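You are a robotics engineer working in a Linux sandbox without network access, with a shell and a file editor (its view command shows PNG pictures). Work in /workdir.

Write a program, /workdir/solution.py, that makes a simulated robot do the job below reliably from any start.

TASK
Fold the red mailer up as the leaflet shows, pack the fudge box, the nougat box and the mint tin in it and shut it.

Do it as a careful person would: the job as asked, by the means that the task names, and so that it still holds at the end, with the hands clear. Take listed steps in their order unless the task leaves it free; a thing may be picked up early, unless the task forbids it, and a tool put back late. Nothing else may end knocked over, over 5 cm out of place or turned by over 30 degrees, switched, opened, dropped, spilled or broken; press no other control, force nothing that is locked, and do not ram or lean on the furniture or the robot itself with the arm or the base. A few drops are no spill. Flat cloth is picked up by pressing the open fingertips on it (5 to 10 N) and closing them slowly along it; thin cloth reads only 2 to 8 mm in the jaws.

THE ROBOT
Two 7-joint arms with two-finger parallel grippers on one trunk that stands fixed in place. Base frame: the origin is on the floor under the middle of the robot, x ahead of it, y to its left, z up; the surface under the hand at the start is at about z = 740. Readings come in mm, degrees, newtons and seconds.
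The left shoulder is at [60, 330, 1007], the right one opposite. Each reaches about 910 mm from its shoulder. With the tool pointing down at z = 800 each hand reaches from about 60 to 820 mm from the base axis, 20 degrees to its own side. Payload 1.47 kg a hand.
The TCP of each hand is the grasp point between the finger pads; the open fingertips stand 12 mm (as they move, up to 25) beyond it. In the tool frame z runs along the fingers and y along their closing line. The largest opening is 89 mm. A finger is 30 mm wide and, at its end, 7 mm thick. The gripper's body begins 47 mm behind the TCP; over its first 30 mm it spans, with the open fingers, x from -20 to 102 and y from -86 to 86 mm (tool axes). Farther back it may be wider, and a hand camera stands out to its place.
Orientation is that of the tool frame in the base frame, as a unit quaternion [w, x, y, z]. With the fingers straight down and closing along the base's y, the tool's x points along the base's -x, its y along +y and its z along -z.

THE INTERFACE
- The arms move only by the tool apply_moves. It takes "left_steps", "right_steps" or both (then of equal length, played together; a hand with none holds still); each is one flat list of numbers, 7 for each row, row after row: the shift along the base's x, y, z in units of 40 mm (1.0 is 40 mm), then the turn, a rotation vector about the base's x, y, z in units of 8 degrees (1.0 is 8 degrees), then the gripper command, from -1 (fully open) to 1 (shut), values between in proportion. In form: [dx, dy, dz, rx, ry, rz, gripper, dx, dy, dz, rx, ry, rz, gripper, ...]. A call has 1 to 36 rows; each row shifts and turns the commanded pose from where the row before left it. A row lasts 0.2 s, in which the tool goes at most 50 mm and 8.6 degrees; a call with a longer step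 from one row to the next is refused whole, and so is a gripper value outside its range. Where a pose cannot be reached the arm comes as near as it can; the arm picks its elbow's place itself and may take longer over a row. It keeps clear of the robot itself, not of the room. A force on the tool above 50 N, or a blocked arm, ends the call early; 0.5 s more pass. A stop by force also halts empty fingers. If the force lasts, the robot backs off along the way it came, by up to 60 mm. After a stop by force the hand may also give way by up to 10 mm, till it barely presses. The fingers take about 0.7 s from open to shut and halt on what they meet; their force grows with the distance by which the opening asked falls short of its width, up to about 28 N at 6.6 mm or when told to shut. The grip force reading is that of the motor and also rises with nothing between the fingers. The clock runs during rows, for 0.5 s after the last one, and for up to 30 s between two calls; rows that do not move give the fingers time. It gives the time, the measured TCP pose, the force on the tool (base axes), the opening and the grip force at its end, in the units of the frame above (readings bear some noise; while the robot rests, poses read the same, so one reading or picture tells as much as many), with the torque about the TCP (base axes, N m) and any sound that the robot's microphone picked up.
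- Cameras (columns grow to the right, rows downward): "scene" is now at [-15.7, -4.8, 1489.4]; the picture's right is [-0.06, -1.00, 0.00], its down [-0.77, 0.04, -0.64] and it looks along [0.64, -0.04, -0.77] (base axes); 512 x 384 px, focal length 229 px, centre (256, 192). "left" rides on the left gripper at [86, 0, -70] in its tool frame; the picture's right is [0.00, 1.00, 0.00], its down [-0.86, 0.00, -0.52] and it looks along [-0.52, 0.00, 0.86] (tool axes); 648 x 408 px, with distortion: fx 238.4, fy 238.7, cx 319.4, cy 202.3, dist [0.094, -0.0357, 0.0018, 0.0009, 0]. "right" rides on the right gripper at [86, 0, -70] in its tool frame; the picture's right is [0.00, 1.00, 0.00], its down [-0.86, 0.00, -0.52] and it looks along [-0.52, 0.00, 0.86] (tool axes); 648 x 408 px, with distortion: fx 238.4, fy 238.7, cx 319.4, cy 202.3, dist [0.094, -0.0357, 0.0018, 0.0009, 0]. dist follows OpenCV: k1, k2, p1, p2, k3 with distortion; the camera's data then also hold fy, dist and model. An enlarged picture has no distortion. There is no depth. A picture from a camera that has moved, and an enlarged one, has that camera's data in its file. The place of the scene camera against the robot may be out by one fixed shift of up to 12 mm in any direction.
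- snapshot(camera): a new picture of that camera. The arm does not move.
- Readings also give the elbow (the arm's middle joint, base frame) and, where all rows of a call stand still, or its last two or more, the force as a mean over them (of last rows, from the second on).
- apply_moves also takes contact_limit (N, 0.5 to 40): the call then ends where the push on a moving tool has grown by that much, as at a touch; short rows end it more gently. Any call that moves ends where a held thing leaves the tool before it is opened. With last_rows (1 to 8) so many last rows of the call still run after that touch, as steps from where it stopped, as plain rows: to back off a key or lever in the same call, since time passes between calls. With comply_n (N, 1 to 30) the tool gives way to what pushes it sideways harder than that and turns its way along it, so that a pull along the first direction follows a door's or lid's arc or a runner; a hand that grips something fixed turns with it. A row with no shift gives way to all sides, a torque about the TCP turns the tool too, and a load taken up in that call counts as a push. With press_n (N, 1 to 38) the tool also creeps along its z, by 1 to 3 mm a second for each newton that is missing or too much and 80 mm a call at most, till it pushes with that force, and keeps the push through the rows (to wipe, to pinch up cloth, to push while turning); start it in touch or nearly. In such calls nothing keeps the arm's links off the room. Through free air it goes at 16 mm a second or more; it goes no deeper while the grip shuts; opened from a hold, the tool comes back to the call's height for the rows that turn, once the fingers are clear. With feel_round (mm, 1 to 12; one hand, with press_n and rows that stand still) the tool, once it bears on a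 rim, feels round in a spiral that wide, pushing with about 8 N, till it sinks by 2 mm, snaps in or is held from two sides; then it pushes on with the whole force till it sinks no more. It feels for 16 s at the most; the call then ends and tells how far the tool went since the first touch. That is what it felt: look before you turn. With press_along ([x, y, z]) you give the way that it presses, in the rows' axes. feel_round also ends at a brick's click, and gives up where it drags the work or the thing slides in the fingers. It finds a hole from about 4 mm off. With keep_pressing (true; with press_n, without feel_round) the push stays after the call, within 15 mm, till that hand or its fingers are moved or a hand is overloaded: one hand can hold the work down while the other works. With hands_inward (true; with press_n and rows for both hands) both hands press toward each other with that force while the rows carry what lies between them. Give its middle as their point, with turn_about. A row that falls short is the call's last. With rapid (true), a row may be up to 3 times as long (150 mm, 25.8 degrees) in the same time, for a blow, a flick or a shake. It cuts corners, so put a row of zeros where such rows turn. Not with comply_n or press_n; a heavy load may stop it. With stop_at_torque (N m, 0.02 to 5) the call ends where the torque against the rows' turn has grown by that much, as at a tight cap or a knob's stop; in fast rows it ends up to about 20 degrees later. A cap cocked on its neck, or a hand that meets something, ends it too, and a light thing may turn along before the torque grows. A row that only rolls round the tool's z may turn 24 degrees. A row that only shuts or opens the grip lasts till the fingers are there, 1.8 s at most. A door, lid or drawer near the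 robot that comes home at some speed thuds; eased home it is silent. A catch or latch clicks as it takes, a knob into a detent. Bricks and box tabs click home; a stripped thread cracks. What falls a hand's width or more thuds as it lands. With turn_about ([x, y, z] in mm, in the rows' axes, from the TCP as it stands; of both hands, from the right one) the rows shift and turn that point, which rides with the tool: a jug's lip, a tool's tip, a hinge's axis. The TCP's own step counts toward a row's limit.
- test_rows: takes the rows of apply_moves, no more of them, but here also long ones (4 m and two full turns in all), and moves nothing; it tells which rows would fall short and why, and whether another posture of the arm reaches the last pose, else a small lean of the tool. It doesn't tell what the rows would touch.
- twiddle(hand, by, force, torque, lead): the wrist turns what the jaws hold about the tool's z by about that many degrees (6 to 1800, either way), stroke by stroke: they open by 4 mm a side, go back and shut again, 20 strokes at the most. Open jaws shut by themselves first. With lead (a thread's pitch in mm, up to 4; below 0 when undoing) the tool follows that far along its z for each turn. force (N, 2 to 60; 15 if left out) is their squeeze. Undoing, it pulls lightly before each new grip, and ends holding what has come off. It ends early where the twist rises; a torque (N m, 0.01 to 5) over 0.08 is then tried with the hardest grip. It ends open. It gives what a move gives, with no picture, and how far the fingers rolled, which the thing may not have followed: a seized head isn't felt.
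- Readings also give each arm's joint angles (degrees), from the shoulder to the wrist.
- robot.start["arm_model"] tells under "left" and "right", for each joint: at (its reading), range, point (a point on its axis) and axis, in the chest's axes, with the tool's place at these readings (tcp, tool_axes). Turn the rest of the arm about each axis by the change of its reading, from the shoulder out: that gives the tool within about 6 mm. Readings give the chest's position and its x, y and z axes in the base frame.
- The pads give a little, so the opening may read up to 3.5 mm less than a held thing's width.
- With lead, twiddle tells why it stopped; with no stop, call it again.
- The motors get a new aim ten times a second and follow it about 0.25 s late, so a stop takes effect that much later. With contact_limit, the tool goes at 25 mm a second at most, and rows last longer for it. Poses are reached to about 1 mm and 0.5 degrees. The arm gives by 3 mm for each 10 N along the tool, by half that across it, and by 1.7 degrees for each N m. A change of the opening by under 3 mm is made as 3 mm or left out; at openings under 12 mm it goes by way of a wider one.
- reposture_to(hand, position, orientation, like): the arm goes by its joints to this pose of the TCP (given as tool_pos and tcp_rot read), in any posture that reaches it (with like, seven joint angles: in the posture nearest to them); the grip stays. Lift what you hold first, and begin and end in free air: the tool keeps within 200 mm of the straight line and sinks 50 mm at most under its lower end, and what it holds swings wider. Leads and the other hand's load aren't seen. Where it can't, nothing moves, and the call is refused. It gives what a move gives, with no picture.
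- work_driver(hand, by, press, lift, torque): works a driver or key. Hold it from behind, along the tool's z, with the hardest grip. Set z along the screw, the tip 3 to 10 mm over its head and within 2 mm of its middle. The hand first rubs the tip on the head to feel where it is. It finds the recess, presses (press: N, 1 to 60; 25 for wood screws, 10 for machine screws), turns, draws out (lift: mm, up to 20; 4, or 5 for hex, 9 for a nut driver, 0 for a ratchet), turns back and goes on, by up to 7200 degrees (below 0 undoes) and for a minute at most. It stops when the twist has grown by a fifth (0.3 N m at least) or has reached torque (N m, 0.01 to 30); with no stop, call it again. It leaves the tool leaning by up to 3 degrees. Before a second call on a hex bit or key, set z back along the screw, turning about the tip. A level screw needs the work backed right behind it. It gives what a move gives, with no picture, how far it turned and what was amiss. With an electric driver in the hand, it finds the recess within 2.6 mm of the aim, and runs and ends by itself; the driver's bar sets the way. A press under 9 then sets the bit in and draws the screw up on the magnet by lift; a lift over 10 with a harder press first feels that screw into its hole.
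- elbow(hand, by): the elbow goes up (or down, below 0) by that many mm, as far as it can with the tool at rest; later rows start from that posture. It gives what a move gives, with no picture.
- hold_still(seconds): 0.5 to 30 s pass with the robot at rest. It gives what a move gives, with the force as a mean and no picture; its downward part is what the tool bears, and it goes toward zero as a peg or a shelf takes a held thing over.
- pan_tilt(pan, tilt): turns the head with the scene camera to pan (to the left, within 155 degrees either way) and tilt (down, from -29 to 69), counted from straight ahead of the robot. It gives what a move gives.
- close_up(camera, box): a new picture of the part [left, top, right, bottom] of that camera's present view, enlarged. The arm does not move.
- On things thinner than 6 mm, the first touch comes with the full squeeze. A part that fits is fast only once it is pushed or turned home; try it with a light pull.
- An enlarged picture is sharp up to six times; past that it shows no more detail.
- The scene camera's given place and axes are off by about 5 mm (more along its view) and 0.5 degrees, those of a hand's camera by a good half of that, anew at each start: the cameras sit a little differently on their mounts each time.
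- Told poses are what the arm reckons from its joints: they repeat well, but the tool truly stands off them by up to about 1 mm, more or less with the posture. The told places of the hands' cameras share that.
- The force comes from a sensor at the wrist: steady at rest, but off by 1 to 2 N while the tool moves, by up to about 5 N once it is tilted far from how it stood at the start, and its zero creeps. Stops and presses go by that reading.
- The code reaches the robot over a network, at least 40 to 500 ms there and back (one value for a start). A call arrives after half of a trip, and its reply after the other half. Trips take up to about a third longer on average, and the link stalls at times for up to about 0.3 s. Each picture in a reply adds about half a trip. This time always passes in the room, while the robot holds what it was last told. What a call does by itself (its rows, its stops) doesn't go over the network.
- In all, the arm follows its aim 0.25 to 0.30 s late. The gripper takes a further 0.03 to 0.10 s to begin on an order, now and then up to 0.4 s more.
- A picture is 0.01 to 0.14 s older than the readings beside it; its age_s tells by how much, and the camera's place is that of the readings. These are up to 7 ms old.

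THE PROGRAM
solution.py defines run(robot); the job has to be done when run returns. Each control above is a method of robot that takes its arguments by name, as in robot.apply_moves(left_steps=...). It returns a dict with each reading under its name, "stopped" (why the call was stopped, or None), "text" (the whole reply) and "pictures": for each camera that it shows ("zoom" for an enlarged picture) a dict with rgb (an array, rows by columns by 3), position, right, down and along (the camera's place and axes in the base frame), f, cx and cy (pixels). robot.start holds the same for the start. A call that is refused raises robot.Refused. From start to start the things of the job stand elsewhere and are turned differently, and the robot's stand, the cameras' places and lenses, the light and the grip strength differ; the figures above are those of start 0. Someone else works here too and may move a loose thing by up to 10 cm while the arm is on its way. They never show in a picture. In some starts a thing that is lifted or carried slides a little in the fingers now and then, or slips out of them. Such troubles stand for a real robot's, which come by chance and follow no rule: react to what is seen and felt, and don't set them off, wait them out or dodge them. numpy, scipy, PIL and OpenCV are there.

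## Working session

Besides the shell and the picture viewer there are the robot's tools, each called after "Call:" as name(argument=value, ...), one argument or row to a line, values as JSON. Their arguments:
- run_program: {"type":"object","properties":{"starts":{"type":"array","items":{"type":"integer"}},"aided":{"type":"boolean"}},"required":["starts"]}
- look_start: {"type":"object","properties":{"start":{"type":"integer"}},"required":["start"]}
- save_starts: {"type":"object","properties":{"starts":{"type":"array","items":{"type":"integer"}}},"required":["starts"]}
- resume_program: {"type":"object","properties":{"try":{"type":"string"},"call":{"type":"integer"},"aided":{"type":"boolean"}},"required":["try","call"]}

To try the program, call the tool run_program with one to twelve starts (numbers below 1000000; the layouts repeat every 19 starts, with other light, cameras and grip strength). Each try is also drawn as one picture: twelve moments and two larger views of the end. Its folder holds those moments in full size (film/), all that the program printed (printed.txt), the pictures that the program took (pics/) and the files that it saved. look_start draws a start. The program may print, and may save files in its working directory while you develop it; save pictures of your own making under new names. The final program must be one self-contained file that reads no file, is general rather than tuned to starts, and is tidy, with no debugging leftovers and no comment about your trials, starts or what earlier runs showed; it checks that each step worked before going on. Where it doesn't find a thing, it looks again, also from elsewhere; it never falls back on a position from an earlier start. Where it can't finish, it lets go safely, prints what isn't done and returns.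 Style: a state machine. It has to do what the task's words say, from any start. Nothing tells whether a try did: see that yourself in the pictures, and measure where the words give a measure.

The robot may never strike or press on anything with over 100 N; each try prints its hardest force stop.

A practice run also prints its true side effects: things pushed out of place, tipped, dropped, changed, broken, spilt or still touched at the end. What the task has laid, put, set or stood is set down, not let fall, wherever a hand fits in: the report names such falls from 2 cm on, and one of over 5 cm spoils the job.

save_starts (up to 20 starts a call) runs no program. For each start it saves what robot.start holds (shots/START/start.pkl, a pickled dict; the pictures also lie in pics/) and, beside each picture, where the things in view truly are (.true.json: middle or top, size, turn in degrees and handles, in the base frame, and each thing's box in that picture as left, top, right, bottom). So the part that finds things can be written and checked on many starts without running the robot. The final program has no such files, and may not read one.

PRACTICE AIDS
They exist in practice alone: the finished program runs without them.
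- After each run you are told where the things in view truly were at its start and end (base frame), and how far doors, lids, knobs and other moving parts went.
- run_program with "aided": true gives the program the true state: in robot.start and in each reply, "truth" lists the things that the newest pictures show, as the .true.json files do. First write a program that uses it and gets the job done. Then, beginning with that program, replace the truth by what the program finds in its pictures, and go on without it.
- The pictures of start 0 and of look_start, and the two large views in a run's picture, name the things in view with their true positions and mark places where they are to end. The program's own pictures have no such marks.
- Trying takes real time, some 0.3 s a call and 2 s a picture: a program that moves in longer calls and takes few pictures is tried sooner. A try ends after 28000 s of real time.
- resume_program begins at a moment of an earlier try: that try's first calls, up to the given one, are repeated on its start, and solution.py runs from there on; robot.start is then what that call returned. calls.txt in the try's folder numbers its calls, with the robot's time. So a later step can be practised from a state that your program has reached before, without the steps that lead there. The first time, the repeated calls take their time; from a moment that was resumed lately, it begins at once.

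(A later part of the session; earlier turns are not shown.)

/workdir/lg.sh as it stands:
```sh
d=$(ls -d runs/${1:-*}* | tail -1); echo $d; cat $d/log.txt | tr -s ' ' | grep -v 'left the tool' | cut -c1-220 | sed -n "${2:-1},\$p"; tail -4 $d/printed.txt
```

```bash
cd /workdir && sed -n 288,352p src/job.py; echo -------; cat src/dev.py
```

```text
            self.go(hand, [above.moved((0, 0, 60)), above.moved((0, 0, -15))], frame)
            if not self.go(hand, above.moved((0, 0, -39)), frame, step=3, touch=4):
                touched = self.go(hand, above.moved((110, 0, -39)), frame, step=1.5, touch=4)
                tip = self.arms.tip(hand, frame)
                self.go(hand, [Pose(tip + (-10, 0, z), above.axes, 0) for z in (0, 100)], frame)
                if touched:
                    return tip + (14, 0, 0)
                break
        raise Trouble("the table's edge is not to be felt")

    def align(self):
        """Slide the flat blank to the bench, with a hand on each side wall."""
        press = Pose((0, 112, CARD), tool(0), 0)
        for _ in range(5):
            self.look()
            box = self.box
            shift, turn = self.bench.origin - box.origin, self.bench.yaw - box.yaw
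            if np.all(np.abs(shift @ self.bench.axes) < (3.5, 8, 5)) and abs(turn) < 1.5:
                return "raise_front_wall"
            goal = Frame(box.origin + 1.1 * shift * (1, 1, 0), rot("z", box.yaw + 1.1 * turn))
            self.both(press.moved((0, 0, 70)), box)
            self.both(press.moved((0, 0, 8)), box)
            self.both(press.moved((0, 0, -4)), box, step=3)
            self.both(press.moved((0, 0, -4)), goal, step=8, turn=2.5)
            self.both(press.moved((0, 0, 40)), goal, step=10)
            self.mailer.update(x=self.bench.origin[0], y=self.bench.origin[1], yaw=self.bench.yaw)
        raise Trouble("the blank doesn't stay at the table's edge")

    # -- states: folding

    def raise_front_wall(self):
        holder, lifter = self.arms.hands[::1 if self.bench.origin[1] > 0 else -1]
        self.look("front wall")
        first = max(0.0, self.mailer["front wall"] - 8)
        if first == 0 and np.linalg.norm(self.bench.into(self.box.origin)[:2]) > 12:
            return "align"
        hold, start = Pose((17, -5, CARD), tool(-90, 25, 35), 0, (-15, -4, 0)), under_front_wall(first)
        above = Pose((-100, 50, 130), tool(-90), start.opening)
        self.arms.move(self.box, {holder: [hold.moved((0, 80, 110)), hold.moved((0, 0, 20))],
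                                  lifter: [above, start.moved((-20, 0, 30))]})
        self.press(holder, hold, (-4, 0, -9))
        self.go(lifter, [start.moved((-20, 0, 0)), start.moved((-4, 0, 0))], step=8)
        self.go(lifter, [under_front_wall(a) for a in (10, 20, 35, 55, 75, 95, 115, 128, 138) if a > first], step=5)
        self.arms.wait(8)
        self.go(lifter, [under_front_wall(a) for a in (120, 100, 80, 65)] + [under_front_wall(65).moved(draw=50)], step=10)
        self.go(holder, hold.moved((0, 0, 30)), step=10)
        self.arms.move(self.box, {holder: hold.moved((0, 80, 110)), lifter: above})
        self.mailer["front wall"] = 79.0
        self.look("front wall")
        self.expect("front wall", 66, 100)
        return "raise_back_wall"

    def raise_back_wall(self):
        lifter, holder = self.arms.hands[::1 if self.bench.origin[1] > 0 else -1]
        self.look("front wall", "back wall")
        first = max(9.0, self.mailer["back wall"] - 8)
        start = behind_flap(first)
        if first > 9:
            self.go(lifter, [start.moved((0, 110, 30)), start.moved((0, 60, 0)), start], step=15)
        else:
            self.tip_onto(holder, lifter, start)
        floor = Pose((-2, 10, CARD), tool(-90, 0, 15), 0, (-15, 0, 0))
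        side = Pose((0, 170, CARD), tool(-90, 0, 35), 50, (-15, 0, 0))
        if first < 30:
            self.go(holder, floor.moved((0, 25, 75)))
-------

# ================================================================ DEV ONLY
import json, time, pickle, base64
np.set_printoptions(suppress=True, linewidth=200)
def log(*a):
    open('log.txt','a').write(' '.join(str(np.round(x,1)) if isinstance(x,(np.ndarray,float)) else str(x) for x in a)+'\n')
def hand_boxes(op):
    t=tip_length(op); w=52+34*op/89; B=[]
    for s in (1,-1):
        for x,y0,y1,z0,z1 in ((15.5,op/2,op/2+6,t-40,t),(8.5,op/2,op/2+13,t-55,t-8.5),(17,max(op/2-5,0),w,-80,t-58),(12,op/2,op/2+26,t-60,t-44)):
            B.append(((-x,min(s*y0,s*y1),z0),(x,max(s*y0,s*y1),z1)))
    B+=[((-20,-50,-77),(20,50,-47)),((-37,-50,-150),(37,50,-77)),((68,-22,-105),(103,22,-62)),((36,-15,-128),(90,15,-100)),((-56,-25,-120),(-32,25,-80)),((-42,-42,-290),(42,42,-150))]
    return np.array(B,float)
def box_pts(B,st=7):
    P=[]
    for lo,hi in B:
        g=[np.linspace(a,b,max(2,int((b-a)/st)+1)) for a,b in zip(lo,hi)]
        G=np.stack(np.meshgrid(*g,indexing='ij'),-1).reshape(-1,3)
        P.append(G[(np.isclose(G,lo)|np.isclose(G,hi)).sum(1)>=2])
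    return np.vstack(P)
def box_dist(P,B):
    d=np.maximum(B[None,:,0]-P[:,None],P[:,None]-B[None,:,1])
    return (np.linalg.norm(np.maximum(d,0),axis=2)+np.minimum(d.max(2),0)).min()
def hand_gap(a,b):
    Ba,Bb=hand_boxes(a[2]),hand_boxes(b[2])
    return min(box_dist((box_pts(Ba)@a[1].T+a[0]-b[0])@b[1],Bb),box_dist((box_pts(Bb)@b[1].T+b[0]-a[0])@a[1],Ba))
class Spy:
    def __init__(s,r):
        s.r=r; s.n=0; s.start=r.start; s.Refused=r.Refused; s.T={}; s.new={}; s.take(r.start); s.clock=0
    def take(s,rep):
        if rep.get('truth'):
            s.new={t['name']:t for t in rep['truth']}; s.T.update(s.new)
        s.clock=rep.get('clock',getattr(s,'clock',0))
    def __getattr__(s,k):
        f=getattr(s.r,k)
        def g(**kw):
            rep=f(**kw); s.n+=1; s.take(rep)
            if rep.get('stopped') and 'contact_limit' not in kw: log(f'#{s.n} STOP',str(rep['stopped'])[:90])
            for l in rep.get('text','').split('\n'):
                if 'sound' in l or 'click' in l or 'thud' in l or ('reach' in l and 'joints allow' not in l): log(f'#{s.n}',l[:200])
            for h in ('left','right'):
                q=rep.get(h+'_joint angles')
                if q is not None and k=='apply_moves' and h+'_steps' in kw:
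                    q=np.array(q); m=np.minimum(q-np.array([-175,-116,-175,-3,-175,-95,-175]),np.array([175,118,175,181,175,178,175])-q)
                    open('q.txt','a').write(f'{s.n} {h} {np.round(q).astype(int).tolist()}\n')
                    if m.min()<12: log(f'#{s.n} JOINT',h,np.round(q).astype(int))
            return rep
        return g
    def angles(s):
        return ' '.join(f"{''.join(w[0] for w in n.split()[2:]) if n!='red mailer lid' else 'lid'}={t['now']:.0f}" for n,t in sorted(s.new.items()) if 'now' in t)
_play=Arms.play
def play(self,marks,touch):
    cur={h:(h.position,h.axes,h.opening) for h in self.hands}; g=1e9
    for m in marks[::2]+marks[-1:]:
        cur.update(m); g=min(g,hand_gap(*cur.values()))
    if g<8: log(f'#{self.robot.n+1} HAND GAP',float(g))
    if g<-5: raise Trouble('hands would collide')
    return _play(self,marks,touch)
Arms.play=play

STATES='survey find_edge align raise_front_wall raise_back_wall make_room fold_left_ears fold_right_ears right_back_wall fold_right_side fold_left_side pack fold_lid_parts shut_lid'.split()
class Halt(Exception): pass
def dump(J):
    fr=lambda f:None if f is None else (f.origin,f.axes)
    return dict(mailer=J.mailer,items=[i.state for i in J.items],packed=[J.items.index(i) for i in J.packed],bench=fr(J.bench),held_at=fr(J.held_at),
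                holder=J.holder and J.holder.name,rest=J.rest_angle,lean=J.lean,cmd=[(h.position,h.axes,h.opening) for h in J.arms.hands])
def restore(J,d):
    J.mailer=d['mailer']; J.packed=[J.items[k] for k in d['packed']]; J.rest_angle=d['rest']; J.lean=d['lean']
    for i,s in zip(J.items,d['items']): i.state=s
    J.bench=d['bench'] and Frame(*d['bench']); J.held_at=d['held_at'] and Frame(*d['held_at']); J.holder=d['holder'] and getattr(J,d['holder'])
    for h,c in zip(J.arms.hands,d['cmd']): h.position,h.axes,h.opening=c
def wrap_state(name):
    f=getattr(Job,name)
    def g(J):
        r=J.robot
        if name==CFG.get('stop') : raise Halt
        log(f'== #{r.n} {name} t={r.clock:.0f}'); pickle.dump((name,r.n,dump(J)),open(f'st_{r.n}.pkl','wb'))
        try: return f(J)
        except Exception as e: log(f'#{r.n} FAIL',repr(e)[:200]); raise
    setattr(Job,name,g)
for n in STATES: wrap_state(n)
short=lambda n:''.join(w[0] for w in n.split()) if ' ' in n else n
def tname(c): return 'red mailer '+{'flap':'tuck flap','left wing':'left lid wing','right wing':'right lid wing'}.get(c,c)
_snap=Job.snap
def snap(J,cam):
    v=_snap(J,cam); v.n=J.robot.n; v.truth=dict(J.robot.new)
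    pickle.dump((cam,v.truth,J.mailer),open(f'v_{v.n}.pkl','wb')); return v
Job.snap=snap
_measure=Job.measure
def measure(J,guess,creases):
    t0=time.process_time(); s,share=_measure(J,guess,creases); T={k:v for w in J.views for k,v in w.truth.items()}; m=T.get('red mailer')
    pickle.dump(([v.n for v in J.views],guess,creases,s,share,T),open(f'm_{J.robot.n}.pkl','wb'))
    e=f"err({s['x']-m['centre'][0]:.1f},{s['y']-m['centre'][1]:.1f},{(s['yaw']-m['yaw'])%360-90 if True else 0:.1f})" if m else ''
    log(f"#{J.robot.n} look ({s['x']:.0f},{s['y']:.0f},{s['yaw']:.1f}) sh={share:.2f} {e}",*[f"{short(c)}={s.get(c,0):.0f}"+(f"/{T[tname(c)]['now']:.0f}" if tname(c) in T else '') for c in creases],
        '|',*[f"{short(c)}~{s.get(c,0):.0f}/{T[tname(c)]['now']:.0f}" for c in PANELS if c not in creases and c!='floor' and tname(c) in T and abs(s.get(c,0)-T[tname(c)]['now'])>4],f'{time.process_time()-t0:.1f}s')
    return s,share
Job.measure=measure
_search=Item.search
def search(it,views,around,reach):
    ok=_search(it,views,around,reach); t={k:v for w in views for k,v in w.truth.items()}.get(it.name); s=it.state
    pickle.dump(([v.n for v in views],it.name,around,reach,ok,s,t),open(f'i_{views[-1].n}_{it.name[:4]}.pkl','wb'))
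    log(f'#{views[-1].n} item',it.name,ok,*([f"({s['x']:.0f},{s['y']:.0f},{s['yaw']:.0f})"] if ok else []),*([f"err({s['x']-t['centre'][0]:.1f},{s['y']-t['centre'][1]:.1f},{(s['yaw']-t['yaw']+90)%180-90:.1f}) z={t['centre'][2]} tilt={t.get('tilt')}"] if ok and t else [t and t['centre']]))
    return ok
Item.search=search
_press=Job.press
def press(J,hand,pose,by,frame=None):
    try: _press(J,hand,pose,by,frame)
    finally: log(f'#{J.robot.n} press',hand.name,J.arms.force(hand,J.box))
Job.press=press
_wait=Arms.wait
def wait(A,seconds):
    _wait(A,seconds)
    if CFG.get('spy'):
        r=A.robot; f=[A.read(h,'ft_force') for h in A.hands]; r.snapshot(camera=CFG['spy']); log(f'#{r.n} held',*f,*[A.read(h,'opening') for h in A.hands],r.angles())
Arms.wait=wait
def run(robot):
    S=Spy(robot); state='survey'
    J=Job(S)
    if CFG.get('saved'):
        state,S.n,d=pickle.loads(base64.b64decode(CFG['saved'])); restore(J,d)
    try: J.run(CFG.get('state') or state)
    except Halt: pass
    log(f'END #{S.n} t={S.clock:.0f}',S.angles())
```

```bash
cd /workdir && cat src/vision.py
```

```text
# ---------------------------------------------------------------- shapes

CARD = 2.5
HALF_X, HALF_Y, WALL, LID, FLAP = 46.5, 88.0, 58.0, 89.5, 53.0


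def band(near, far, half):
    return [(-half, near), (half, near), (half, far), (-half, far)]


def across(half_outline):
    """An outline from its left half."""
    return half_outline + [(x, -y) for x, y in reversed(half_outline)]


def arc(x, y, radius, start, end):
    return [(x + radius * cos(a), y + radius * sin(a)) for a in np.linspace(start, end, 6)]


def blank_panels():
    """name: (parent, a point of its crease, the way it lies from there, outline), in the flat blank's frame:
    origin under the floor's middle, X toward the lid, Y to the left."""
    ear = [(49.5, 85), (102, 85), (102, 102), (87, 127.5), (49.5, 127.5)]
    wing = [(188.5, 77), (172, 126), (144, 126), (133, 119), (123, 110), (115, 99), (110, 88), (107, 77)]
    panels = {
        "floor": (None, (0, 0), (1, 0), band(-HALF_Y, HALF_Y, HALF_X)),
        "front wall": ("floor", (-HALF_X, 0), (-1, 0),
                       across([(-HALF_X, 85.3), (-104.5, 85.3)] + arc(-104.5, 0, 10, 90, 15))),
        "back wall": ("floor", (HALF_X, 0), (1, 0), across([(HALF_X, 85.3), (104.5, 85.3)])),
        "lid": ("back wall", (104.5, 0), (1, 0), across([(104.5, 77.5), (194, 77.5)])),
        "flap": ("lid", (194, 0), (1, 0), across([(194, 72.5)] + arc(226, 51.5, 21, 90, 0))),
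    }
    for side, sign in (("left", 1), ("right", -1)):
        for name, parent, crease, outline in (
                ("front ear", "front wall", 85, [(-x, y) for x, y in ear]),
                ("back ear", "back wall", 85, ear),
                ("outer wall", "floor", HALF_Y, band(HALF_Y, 146.5, 48)),
                ("wall top", side + " outer wall", 146.5, band(146.5, 153, 44)),
                ("inner wall", side + " wall top", 153, [(-44, 153), (44, 153), (41, 209.5), (-41, 209.5)]),
                ("wing", "lid", 77, wing)):
            panels[f"{side} {name}"] = (parent, (0, sign * crease), (0, sign), [(x, sign * y) for x, y in outline])
    return panels


PANELS = blank_panels()


def placed(state):
    return Frame((state["x"], state["y"], state["z"]), rot("z", state["yaw"]))


def anticlockwise(outline):
    outline = np.array(outline, float)
    return outline if cv2.contourArea(outline.astype(np.float32), True) > 0 else outline[::-1]


def mailer_faces(state):
    """Both faces of each panel, with the creases at the state's angles, in the base frame."""
    frames, faces = {None: placed(state)}, []
    for name, (parent, crease, (x, y), outline) in PANELS.items():
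        frames[name] = frames[parent].turned((y, -x, 0), state.get(name, 0.0), (*crease, CARD / 2))
        flat = np.pad(anticlockwise(outline), ((0, 0), (0, 1)))
        faces += [frames[name].out(flat + (0, 0, CARD)), frames[name].out(flat[::-1])]
    return faces


def block_faces(size, frame):
    """The faces of a block that stands on the frame's origin."""
    foot = np.pad(np.array(band(-size[1] / 2, size[1] / 2, size[0] / 2)), ((0, 0), (0, 1)))
    top = foot + (0, 0, size[2])
    sides = [np.array([foot[k - 1], foot[k], top[k], top[k - 1]]) for k in range(4)]
    return [frame.out(face) for face in [top, foot[::-1]] + sides]


# ---------------------------------------------------------------- seeing

# A tint weighs red, green and blue so that the sum is positive on that colour alone.
RED, GREEN, BLUE = (1.0, -2.45, 0.8), (-0.7, 1.0, -0.42), (-0.3, -0.6, 1.0)
MOUNT = ("shift right", "shift down", "shift along", "turn right", "turn down", "turn along")


class View:
    def __init__(self, camera, picture):
        self.camera = camera
        self.rgb = cv2.GaussianBlur(np.asarray(picture["rgb"], np.float32) + 3, (0, 0), 0.7)
        self.position = np.array(picture["position"], float)
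        self.axes = np.array([picture["right"], picture["down"], picture["along"]], float).T
        self.focal = np.array([picture["f"], picture.get("fy", picture["f"])], float)
        self.centre = np.array([picture["cx"], picture["cy"]], float) - 0.5
        self.distortion = picture.get("dist", np.zeros(5))

    def project(self, points, state):
        """Pixels of base-frame points, with the camera set on its mount as the state has it."""
        mount = np.array([state.get((self.camera, name), 0.0) for name in MOUNT])
        axes = self.axes @ Rotation.from_rotvec(np.radians(mount[3:])).as_matrix()
        local = (points - self.position - self.axes @ mount[:3]) @ axes
        depth = np.maximum(local[..., 2], 1.0)
        x, y = local[..., 0] / depth, local[..., 1] / depth
        k1, k2, p1, p2, k3 = self.distortion
        r2 = np.minimum(x * x + y * y, 2.8)
        radial = 1 + r2 * (k1 + r2 * (k2 + r2 * k3))
        bent = [x * radial + 2 * p1 * x * y + p2 * (r2 + 2 * x * x), y * radial + 2 * p2 * x * y + p1 * (r2 + 2 * y * y)]
        return np.clip(np.stack(bent, -1) * self.focal + self.centre, -5000, 5000)

    def level(self, tint):
        return self.rgb @ np.array(tint, np.float32)


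def sample(image, pixels):
    """The image at a table of pixels; NaN outside it."""
    pixels = pixels.astype(np.float32)
    return cv2.remap(image.astype(np.float32), pixels[..., 0], pixels[..., 1], cv2.INTER_LINEAR,
                     borderMode=cv2.BORDER_CONSTANT, borderValue=(np.nan,) * 3)


def rim_weights(faces, spacing=5.0):
    """Points round the faces as a mix of their corners, and each point's face."""
    total, rows, owners, first = sum(map(len, faces)), [], [], 0
    for index, face in enumerate(faces):
        for k in range(len(face)):
            count = max(1, round(np.linalg.norm(face[k] - face[k - 1]) / spacing))
            part = (np.arange(count) + 0.5) / count
            mix = np.zeros((count, total))
            mix[:, first + (k - 1) % len(face)], mix[:, first + k] = 1 - part, part
            rows.append(mix)
            owners += [index] * count
        first += len(face)
    return np.vstack(rows), np.array(owners)


def covering(view, pixels, owners):
    """1 where the faces with these rim pixels lie in the picture."""
    covered = np.zeros(view.rgb.shape[:2], np.float32)
    for index in np.unique(owners):
        cv2.fillPoly(covered, [np.round(pixels[owners == index] * 8).astype(np.int32)], 1, shift=3)
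    return covered


def outline(view, state, faces, mix, owners):
    """Which rim points lie on the shape's outline in this view: their indices, pixels and outward normals."""
    corners = np.vstack(faces)
    pixels = view.project(mix @ corners, state)
    starts = np.cumsum([0] + [len(face) for face in faces])
    edges = np.vstack([np.roll(face, -1, 0) - face for face in faces])
    leaving = np.argmax((mix > 0) & (mix[:, np.concatenate(
        [np.roll(np.arange(a, b), -1) for a, b in zip(starts, starts[1:])])] > 0), 1)
    tangent = view.project(mix @ corners + 0.01 * edges[leaving], state) - pixels
    normals = tangent[:, ::-1] * (-1, 1) / (np.linalg.norm(tangent, axis=1, keepdims=True) + 1e-9)
    facing = np.array([cv2.contourArea(pixels[owners == k].astype(np.float32), True) < 0 for k in range(len(faces))])[owners]
    beyond = sample(covering(view, pixels, owners), pixels[:, None] + normals[:, None] * np.array([[2.0], [3.5]]))
    chosen = np.flatnonzero(facing & (beyond.max(1) < 0.3))
    return chosen, pixels[chosen], normals[chosen]


def edge_offsets(view, tint, pixels, normals, reach):
    """How far along each normal the tint ends; NaN where it doesn't within reach."""
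    steps = np.arange(-reach - 2.5, reach + 2.6, 0.5)
    line = pixels[:, None] + normals[:, None] * steps[:, None]
    level = sample(view.level(tint), line)
    drop = np.nan_to_num(level[:, 4:-6] - level[:, 6:-4])
    where = steps[5:-5]
    ends = (level[:, 1:-9] > 0) & (level[:, 9:-1] < 0)
    best = np.argmax(np.where(ends, drop / (1 + (where / reach) ** 2), -1), 1)
    rows = np.arange(len(pixels))
    before, peak, after = (drop[rows, np.clip(best + k, 0, len(where) - 1)] for k in (-1, 0, 1))
    fine = np.clip(0.25 * (after - before) / np.maximum(2 * peak - before - after, 1e-6), -0.5, 0.5)
    return np.where(ends[rows, best] & (peak > 0), where[best] + fine, np.nan)


def fit(views, shape, tint, guess, spread, reaches=(14, 10, 7, 5, 3, 3)):
    """Fit shape(state) to the outline of the tinted area. Only the entries in `spread` change.

    Returns the state and the share of its outline that the pictures confirm.
    """
    names, widths = list(spread), np.array(list(spread.values()), float)
    mix, owners = rim_weights(shape(guess))

    def state_at(values):
        return {**guess, **{name: guess.get(name, 0.0) + change for name, change in zip(names, values * widths)}}

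    values, share = np.zeros(len(names)), 0.0
    for reach in reaches:
        state = state_at(values)
        faces, matches, total = shape(state), [], 0
        for view in views:
            chosen, pixels, normals = outline(view, state, faces, mix, owners)
            if len(chosen):
                offsets = edge_offsets(view, tint, pixels, normals, reach)
                found = np.isfinite(offsets)
                total += len(chosen)
                matches.append((view, mix[chosen[found]], normals[found],
                                (pixels * normals).sum(1)[found] + offsets[found]))
        if sum(len(match[1]) for match in matches) < 12:
            return guess, 0.0

        def misses(at):
            trial = state_at(at)
            corners = np.vstack(shape(trial))
            return np.concatenate([(view.project(rows @ corners, trial) * normals).sum(1) - target
                                   for view, rows, normals, target in matches])

        miss = misses(values)
        slopes = np.array([misses(values + 0.01 * unit) - miss for unit in np.eye(len(names))]).T / 0.01
        step = np.zeros(len(names))
        for _ in range(6):
            weights = 0.5 / (1 + ((miss + slopes @ step) / (0.3 * reach)) ** 2) ** 2
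            step = -np.linalg.solve(slopes.T @ (slopes * weights[:, None]) + np.eye(len(names)),
                                    slopes.T @ (weights * miss) + values)
        values = values + step
        share = np.sum(np.abs(miss + slopes @ step) < 1.5) / total
    return state_at(values), share


def scan(views, fields, state, inside, rings, reach, step, yaws):
    """Slide points (in the state's frame) over the fields, round the state's place.

    Returns the state where the mean inside most exceeds that of every ring, and by how much.
    """
    shifts = np.stack(np.meshgrid(*(np.arange(-r, r + 1, step) for r in reach), [0.0]), -1).reshape(-1, 1, 3)
    best = (-np.inf, state)
    for yaw in yaws:
        def mean(points, merge):
            places = placed({**state, "yaw": yaw}).out(points) + shifts
            seen = [sample(field, view.project(places, state)) for view, field in zip(views, fields)]
            return np.nan_to_num(merge.reduce(seen)).mean(1)

        scores = mean(inside, np.fmax) - np.max([mean(ring, np.fmin) for ring in rings] or [0], 0)
        k = int(np.argmax(scores))
        if scores[k] > best[0]:
            best = (scores[k], {**state, "x": state["x"] + shifts[k, 0, 0], "y": state["y"] + shifts[k, 0, 1], "yaw": yaw})
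    return best[1], best[0]


def search_mailer(views, state, reach, turn):
    """Where the mailer, folded as in the state, lies wholly on red."""
    faces = mailer_faces({**state, "x": 0, "y": 0, "z": 0, "yaw": 0})[::2]
    rims = rim_weights(faces, 40.0)
    points = 0.8 * rims[0] @ np.vstack(faces) + 0.2 * np.array([faces[k].mean(0) for k in rims[1]])
    fields = [cv2.GaussianBlur((view.level(RED) > 0).astype(np.float32), (0, 0), 1) for view in views]
    state, _ = scan(views, fields, state, points, [], reach, 14, state["yaw"] + np.arange(-turn, turn + 1, 8))
    return scan(views, fields, state, points, [], (16, 16), 4, state["yaw"] + np.arange(-8, 9, 2))


def likeliest_angle(views, state, crease, angles):
    """The angle of that crease at which the mailer's shape best covers the red in the pictures."""
    costs, reds = [], [view.level(RED) > 0 for view in views]
    for angle in angles:
        faces, cost = mailer_faces({**state, crease: angle}), 0.0
        mix, owners = rim_weights(faces, 15.0)
        for view, red in zip(views, reds):
            covered = covering(view, view.project(mix @ np.vstack(faces), state), owners)
            cost += 0.5 * np.sum(covered[~red]) - np.sum(covered[red])
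        costs.append(cost + 2.5 * abs(angle - state.get(crease, 0.0)))
    return float(angles[int(np.argmin(costs))])


class Item:
    """A thing to pack; its tint is None if it is cream, which is merely paler than the wood."""

    def __init__(self, name, size, tint, slot):
        self.name, self.size, self.tint, self.slot = name, size, tint, slot
        self.state = None
        length, width, height = size
        self.inside = np.array([(x, y, height) for x in np.linspace(-1, 1, 5) * (length / 2 - 5)
                                for y in np.linspace(-1, 1, 3) * (width / 2 - 5)])
        steps = np.linspace(-0.4, 0.4, 4)
        self.rings = [np.array([(sign * (length / 2 + 8), k * width, height) for k in steps]) for sign in (1, -1)]
        self.rings += [np.array([(k * length, sign * (width / 2 + 8), height) for k in steps]) for sign in (1, -1)]

    def field(self, view):
        """About 1 higher on this item's colour than on what may surround it."""
        if self.tint:
            return np.clip(0.5 + 25 * view.level(self.tint) / view.rgb.sum(2), 0, 1)
        paleness = np.log(view.rgb[..., 2] / view.rgb[..., 0])
        other = (view.level(GREEN) > 0) | (paleness > -0.2) | (view.rgb.sum(2) < 150)
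        other = cv2.dilate(other.astype(np.uint8), np.ones((3, 3))) > 0
        wood = np.median(paleness[~other & (view.level(RED) < 0)])
        return np.where(other, 0, np.maximum(paleness - wood, -0.1) / 0.25)

    def search(self, views, around, reach):
        """Find the item within `reach` of the state `around`, which also gives the height that it stands at."""
        found = []
        for view in views:
            field = [cv2.GaussianBlur(self.field(view), (0, 0), 1)]
            state, _ = scan([view], field, around, self.inside, self.rings, reach, 7, np.arange(-90, 90, 12))
            state, score = scan([view], field, state, self.inside, self.rings, (8, 8), 2, state["yaw"] + np.arange(-9, 10, 3))
            if score > 0.25:
                state, share = fit([view], lambda at: block_faces(self.size, placed(at)), self.contrast(view, state, placed(state)),
                                   state, {"x": 4, "y": 4, "yaw": 6}, (6, 4, 3, 3))
                found += [(min(score, 0.8) * share, state)] if share > 0.5 else []
        if found:
            self.state = max(found, key=lambda entry: entry[0])[1]
        return bool(found)

    def contrast(self, view, state, frame):
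        """The tint that tells the item, standing on that frame, from what surrounds it."""
        def colour(points):
            seen = sample(view.rgb, view.project(frame.out(points), state)[None])[0]
            middle = np.nanmedian(seen / np.linalg.norm(seen, axis=1, keepdims=True), 0)
            return middle / np.linalg.norm(middle)

        return colour(self.inside) - colour(np.vstack(self.rings))
```

```bash
cd /workdir && ls runs | tail -8; d=$(ls -d runs/041* | tail -1); ls $d | head -60; sed -n 215,240p $d/calls.txt | cut -c1-260; bash lg.sh 041 | sed -n 1,80p
```

```text
035_start5
036_start17
037_start17
038_start17
039_start17
040_start17
041_start17
042_start17
calls.txt
film
film.png
i_220_fudg.pkl
i_237_fudg.pkl
i_242_mint.pkl
i_258_mint.pkl
i_263_noug.pkl
i_280_noug.pkl
log.txt
m_156.pkl
m_162.pkl
m_164.pkl
m_182.pkl
m_188.pkl
m_194.pkl
m_212.pkl
m_218.pkl
m_237.pkl
m_240.pkl
m_258.pkl
m_261.pkl
m_280.pkl
m_283.pkl
m_286.pkl
m_318.pkl
m_321.pkl
m_334.pkl
m_339.pkl
m_352.pkl
m_358.pkl
m_372.pkl
pics
printed.txt
q.txt
solution.py
st_154.pkl
st_162.pkl
st_182.pkl
st_215.pkl
st_237.pkl
st_258.pkl
st_280.pkl
st_283.pkl
st_318.pkl
st_336.pkl
st_354.pkl
v_156.pkl
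v_162.pkl
v_164.pkl
v_182.pkl
v_187.pkl
v_188.pkl
v_194.pkl
v_212.pkl
v_217.pkl
v_218.pkl
v_220.pkl
v_236.pkl
v_237.pkl
215 449.3 s apply_moves
216 451.1 s apply_moves
217 451.2 s snapshot
218 451.4 s snapshot
219 455.0 s apply_moves
220 455.2 s snapshot
221 457.3 s apply_moves
222 459.7 s apply_moves
223 460.8 s apply_moves
224 462.5 s apply_moves
225 463.9 s apply_moves
226 468.9 s apply_moves
227 471.6 s apply_moves
228 472.9 s apply_moves
229 475.3 s apply_moves
230 478.4 s apply_moves
231 479.5 s apply_moves
232 481.1 s apply_moves
233 482.6 s apply_moves
234 486.5 s apply_moves
235 488.4 s reposture_to
236 488.6 s snapshot
237 488.8 s snapshot
238 490.0 s apply_moves
239 490.2 s snapshot
240 490.4 s snapshot
runs/041_start17
== #154 right_back_wall t=0
#156 look (443,-2,-0.1) sh=0.84 err(-0.2,0.3,-0.1) bw=66/67 | lfe~84/89 lbe~88/83 0.2s
#162 look (443,-2,-0.1) sh=0.83 err(-0.4,-0.2,-0.1) bw=78/79 | lfe~84/89 lbe~88/83 0.2s
== #162 fold_right_side t=344
#164 look (443,-2,-0.1) sh=0.81 err(-0.1,0.0,-0.1) bw=78/79 row=1 rwt=-1 riw=-1 | lfe~84/89 lbe~88/83 0.5s
#178 press right [-5. 4.6 19.5]
#180 heard: click
#182 look (443,-1,0.0) sh=0.81 err(-0.8,-0.3,0.0) bw=87/88 row=89 | lfe~84/89 lbe~88/83 rfe~84/89 riw~90/100 0.4s
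== #182 fold_left_side t=387
#188 look (442,-2,-0.1) sh=0.89 err(-0.6,-0.8,-0.1) fw=94 | lfe~84/89 lbe~88/83 rfe~84/89 rwt~90/79 riw~90/100 0.2s
#194 look (440,-3,-0.4) sh=0.79 err(-1.7,-0.7,-0.4) bw=87/88 low=2 lwt=-1 liw=-1 | lfe~84/89 rfe~84/89 rwt~90/79 riw~90/100 0.4s
#208 heard: click
#208 press left [-2.6 1.5 10.3]
#212 look (441,-4,-0.4) sh=0.80 err(-1.1,-1.7,-0.4) bw=88/89 low=89 | lfe~84/89 rfe~84/89 rwt~90/79 riw~90/100 0.3s
== #215 pack t=449
#218 look (441,-3,-0.3) sh=0.87 err(-0.7,-1.0,-0.3) bw=89 lid=1 | lfe~84/89 rfe~84/89 rwt~90/79 riw~90/100 0.5s
#220 item fudge box True (370,-322,56) err(-0.5,1.2,-0.1) z=750.0 tilt=0
#237 look (441,-3,-0.3) sh=0.85 err(-0.8,-0.7,-0.3) | lfe~84/89 rfe~84/89 rwt~90/79 riw~90/100 0.2s
#237 item fudge box True (442,-45,-3) err(-1.2,-2.2,-1.6) z=753.0 tilt=0
== #237 pack t=488
#240 look (441,-3,-0.3) sh=0.87 err(-0.7,-0.9,-0.3) bw=89 lid=1 | lfe~84/89 rfe~84/89 rwt~90/79 riw~90/100 0.4s
#242 item mint tin True (462,-310,-68) err(-1.6,2.1,-0.1) z=749.0 tilt=0
#258 look (441,-3,-0.3) sh=0.87 err(-0.7,-0.9,-0.3) | lfe~84/89 rfe~84/89 rwt~90/79 riw~90/100 0.2s
#258 item mint tin True (447,37,-1) err(-0.3,-0.6,-0.7) z=752.0 tilt=0
== #258 pack t=524
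#261 look (441,-3,-0.3) sh=0.87 err(-0.9,-1.1,-0.3) bw=89 lid=1 | lfe~84/89 rfe~84/89 rwt~90/79 riw~90/100 0.3s
#263 item nougat box True (479,314,-9) err(0.1,-0.0,-0.3) z=749.0 tilt=0
#280 look (441,-3,-0.3) sh=0.87 err(-1.0,-1.0,-0.3) | lfe~84/89 rfe~84/89 rwt~90/79 riw~90/100 0.2s
#280 item nougat box True (443,-5,-1) err(-1.4,-1.0,-0.3) z=752.0 tilt=0
== #280 pack t=560
#283 look (441,-3,-0.3) sh=0.87 err(-0.9,-1.1,-0.3) bw=89 lid=2 | lfe~84/89 rfe~84/89 rwt~90/79 riw~90/100 0.5s
== #283 fold_lid_parts t=562
#286 look (441,-3,-0.3) sh=0.87 err(-1.0,-1.1,-0.3) bw=88 lid=2 | lfe~84/89 rfe~84/89 rwt~90/79 riw~90/100 0.4s
#304 press right [ 1.3 1.5 15.3]
#318 look (437,-1,2.2) sh=0.89 err(-0.7,-1.2,0.2) bw=89 lid=-1 flap=56 lw=99/99 rw=88/94 | lfe~84/89 rfe~84/89 0.8s
== #318 shut_lid t=645
#321 look (437,-1,2.2) sh=0.89 err(-0.7,-0.8,0.2) bw=90 lid=-2 flap=56 | lfe~84/89 rfe~84/89 rw~88/94 0.5s
#324 press right [-1.6 3. 14.1]
#334 look (436,-1,2.2) sh=0.71 err(-0.9,-0.8,0.2) lid=53 | lfe~84/89 rfe~84/89 rw~88/94 0.4s
#334 FAIL Trouble('the lid stands at 53 degrees')
== #336 shut_lid t=694
#339 look (437,-0,2.3) sh=0.98 err(-0.5,-0.4,0.3) bw=91 lid=52 flap=53 | lfe~84/89 rfe~84/89 rw~88/94 0.6s
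#342 press right [ 1. 0.8 12.2]
#352 look (439,-2,0.2) sh=0.74 err(-1.5,-0.0,0.2) lid=54 | lfe~84/89 rfe~84/89 riw~90/85 rw~88/94 0.2s
#352 FAIL Trouble('the lid stands at 54 degrees')
== #354 shut_lid t=738
#358 look (439,-2,0.5) sh=0.96 err(-0.9,-0.4,0.5) bw=91 lid=52 flap=53 | lfe~84/89 rfe~84/89 riw~90/85 rw~88/94 0.5s
#361 press right [ 0.6 1. 12.4]
#372 look (438,-2,0.4) sh=0.74 err(-0.8,-0.4,-0.6) lid=54 | lfe~84/89 rfe~84/89 rwt~90/94 riw~90/85 rw~88/94 0.2s
#372 FAIL Trouble('the lid stands at 54 degrees')
END #374 t=790 lfe=89 liw=87 llw=98 low=90 lwt=92 rfe=89 riw=85 rlw=94 row=90 rwt=94 tf=53
shut lid: the lid stands at 53 degrees
shut lid: the lid stands at 54 degrees
shut lid: the lid stands at 54 degrees
Not done: shut lid and all that follows. The mailer is not shut.
```

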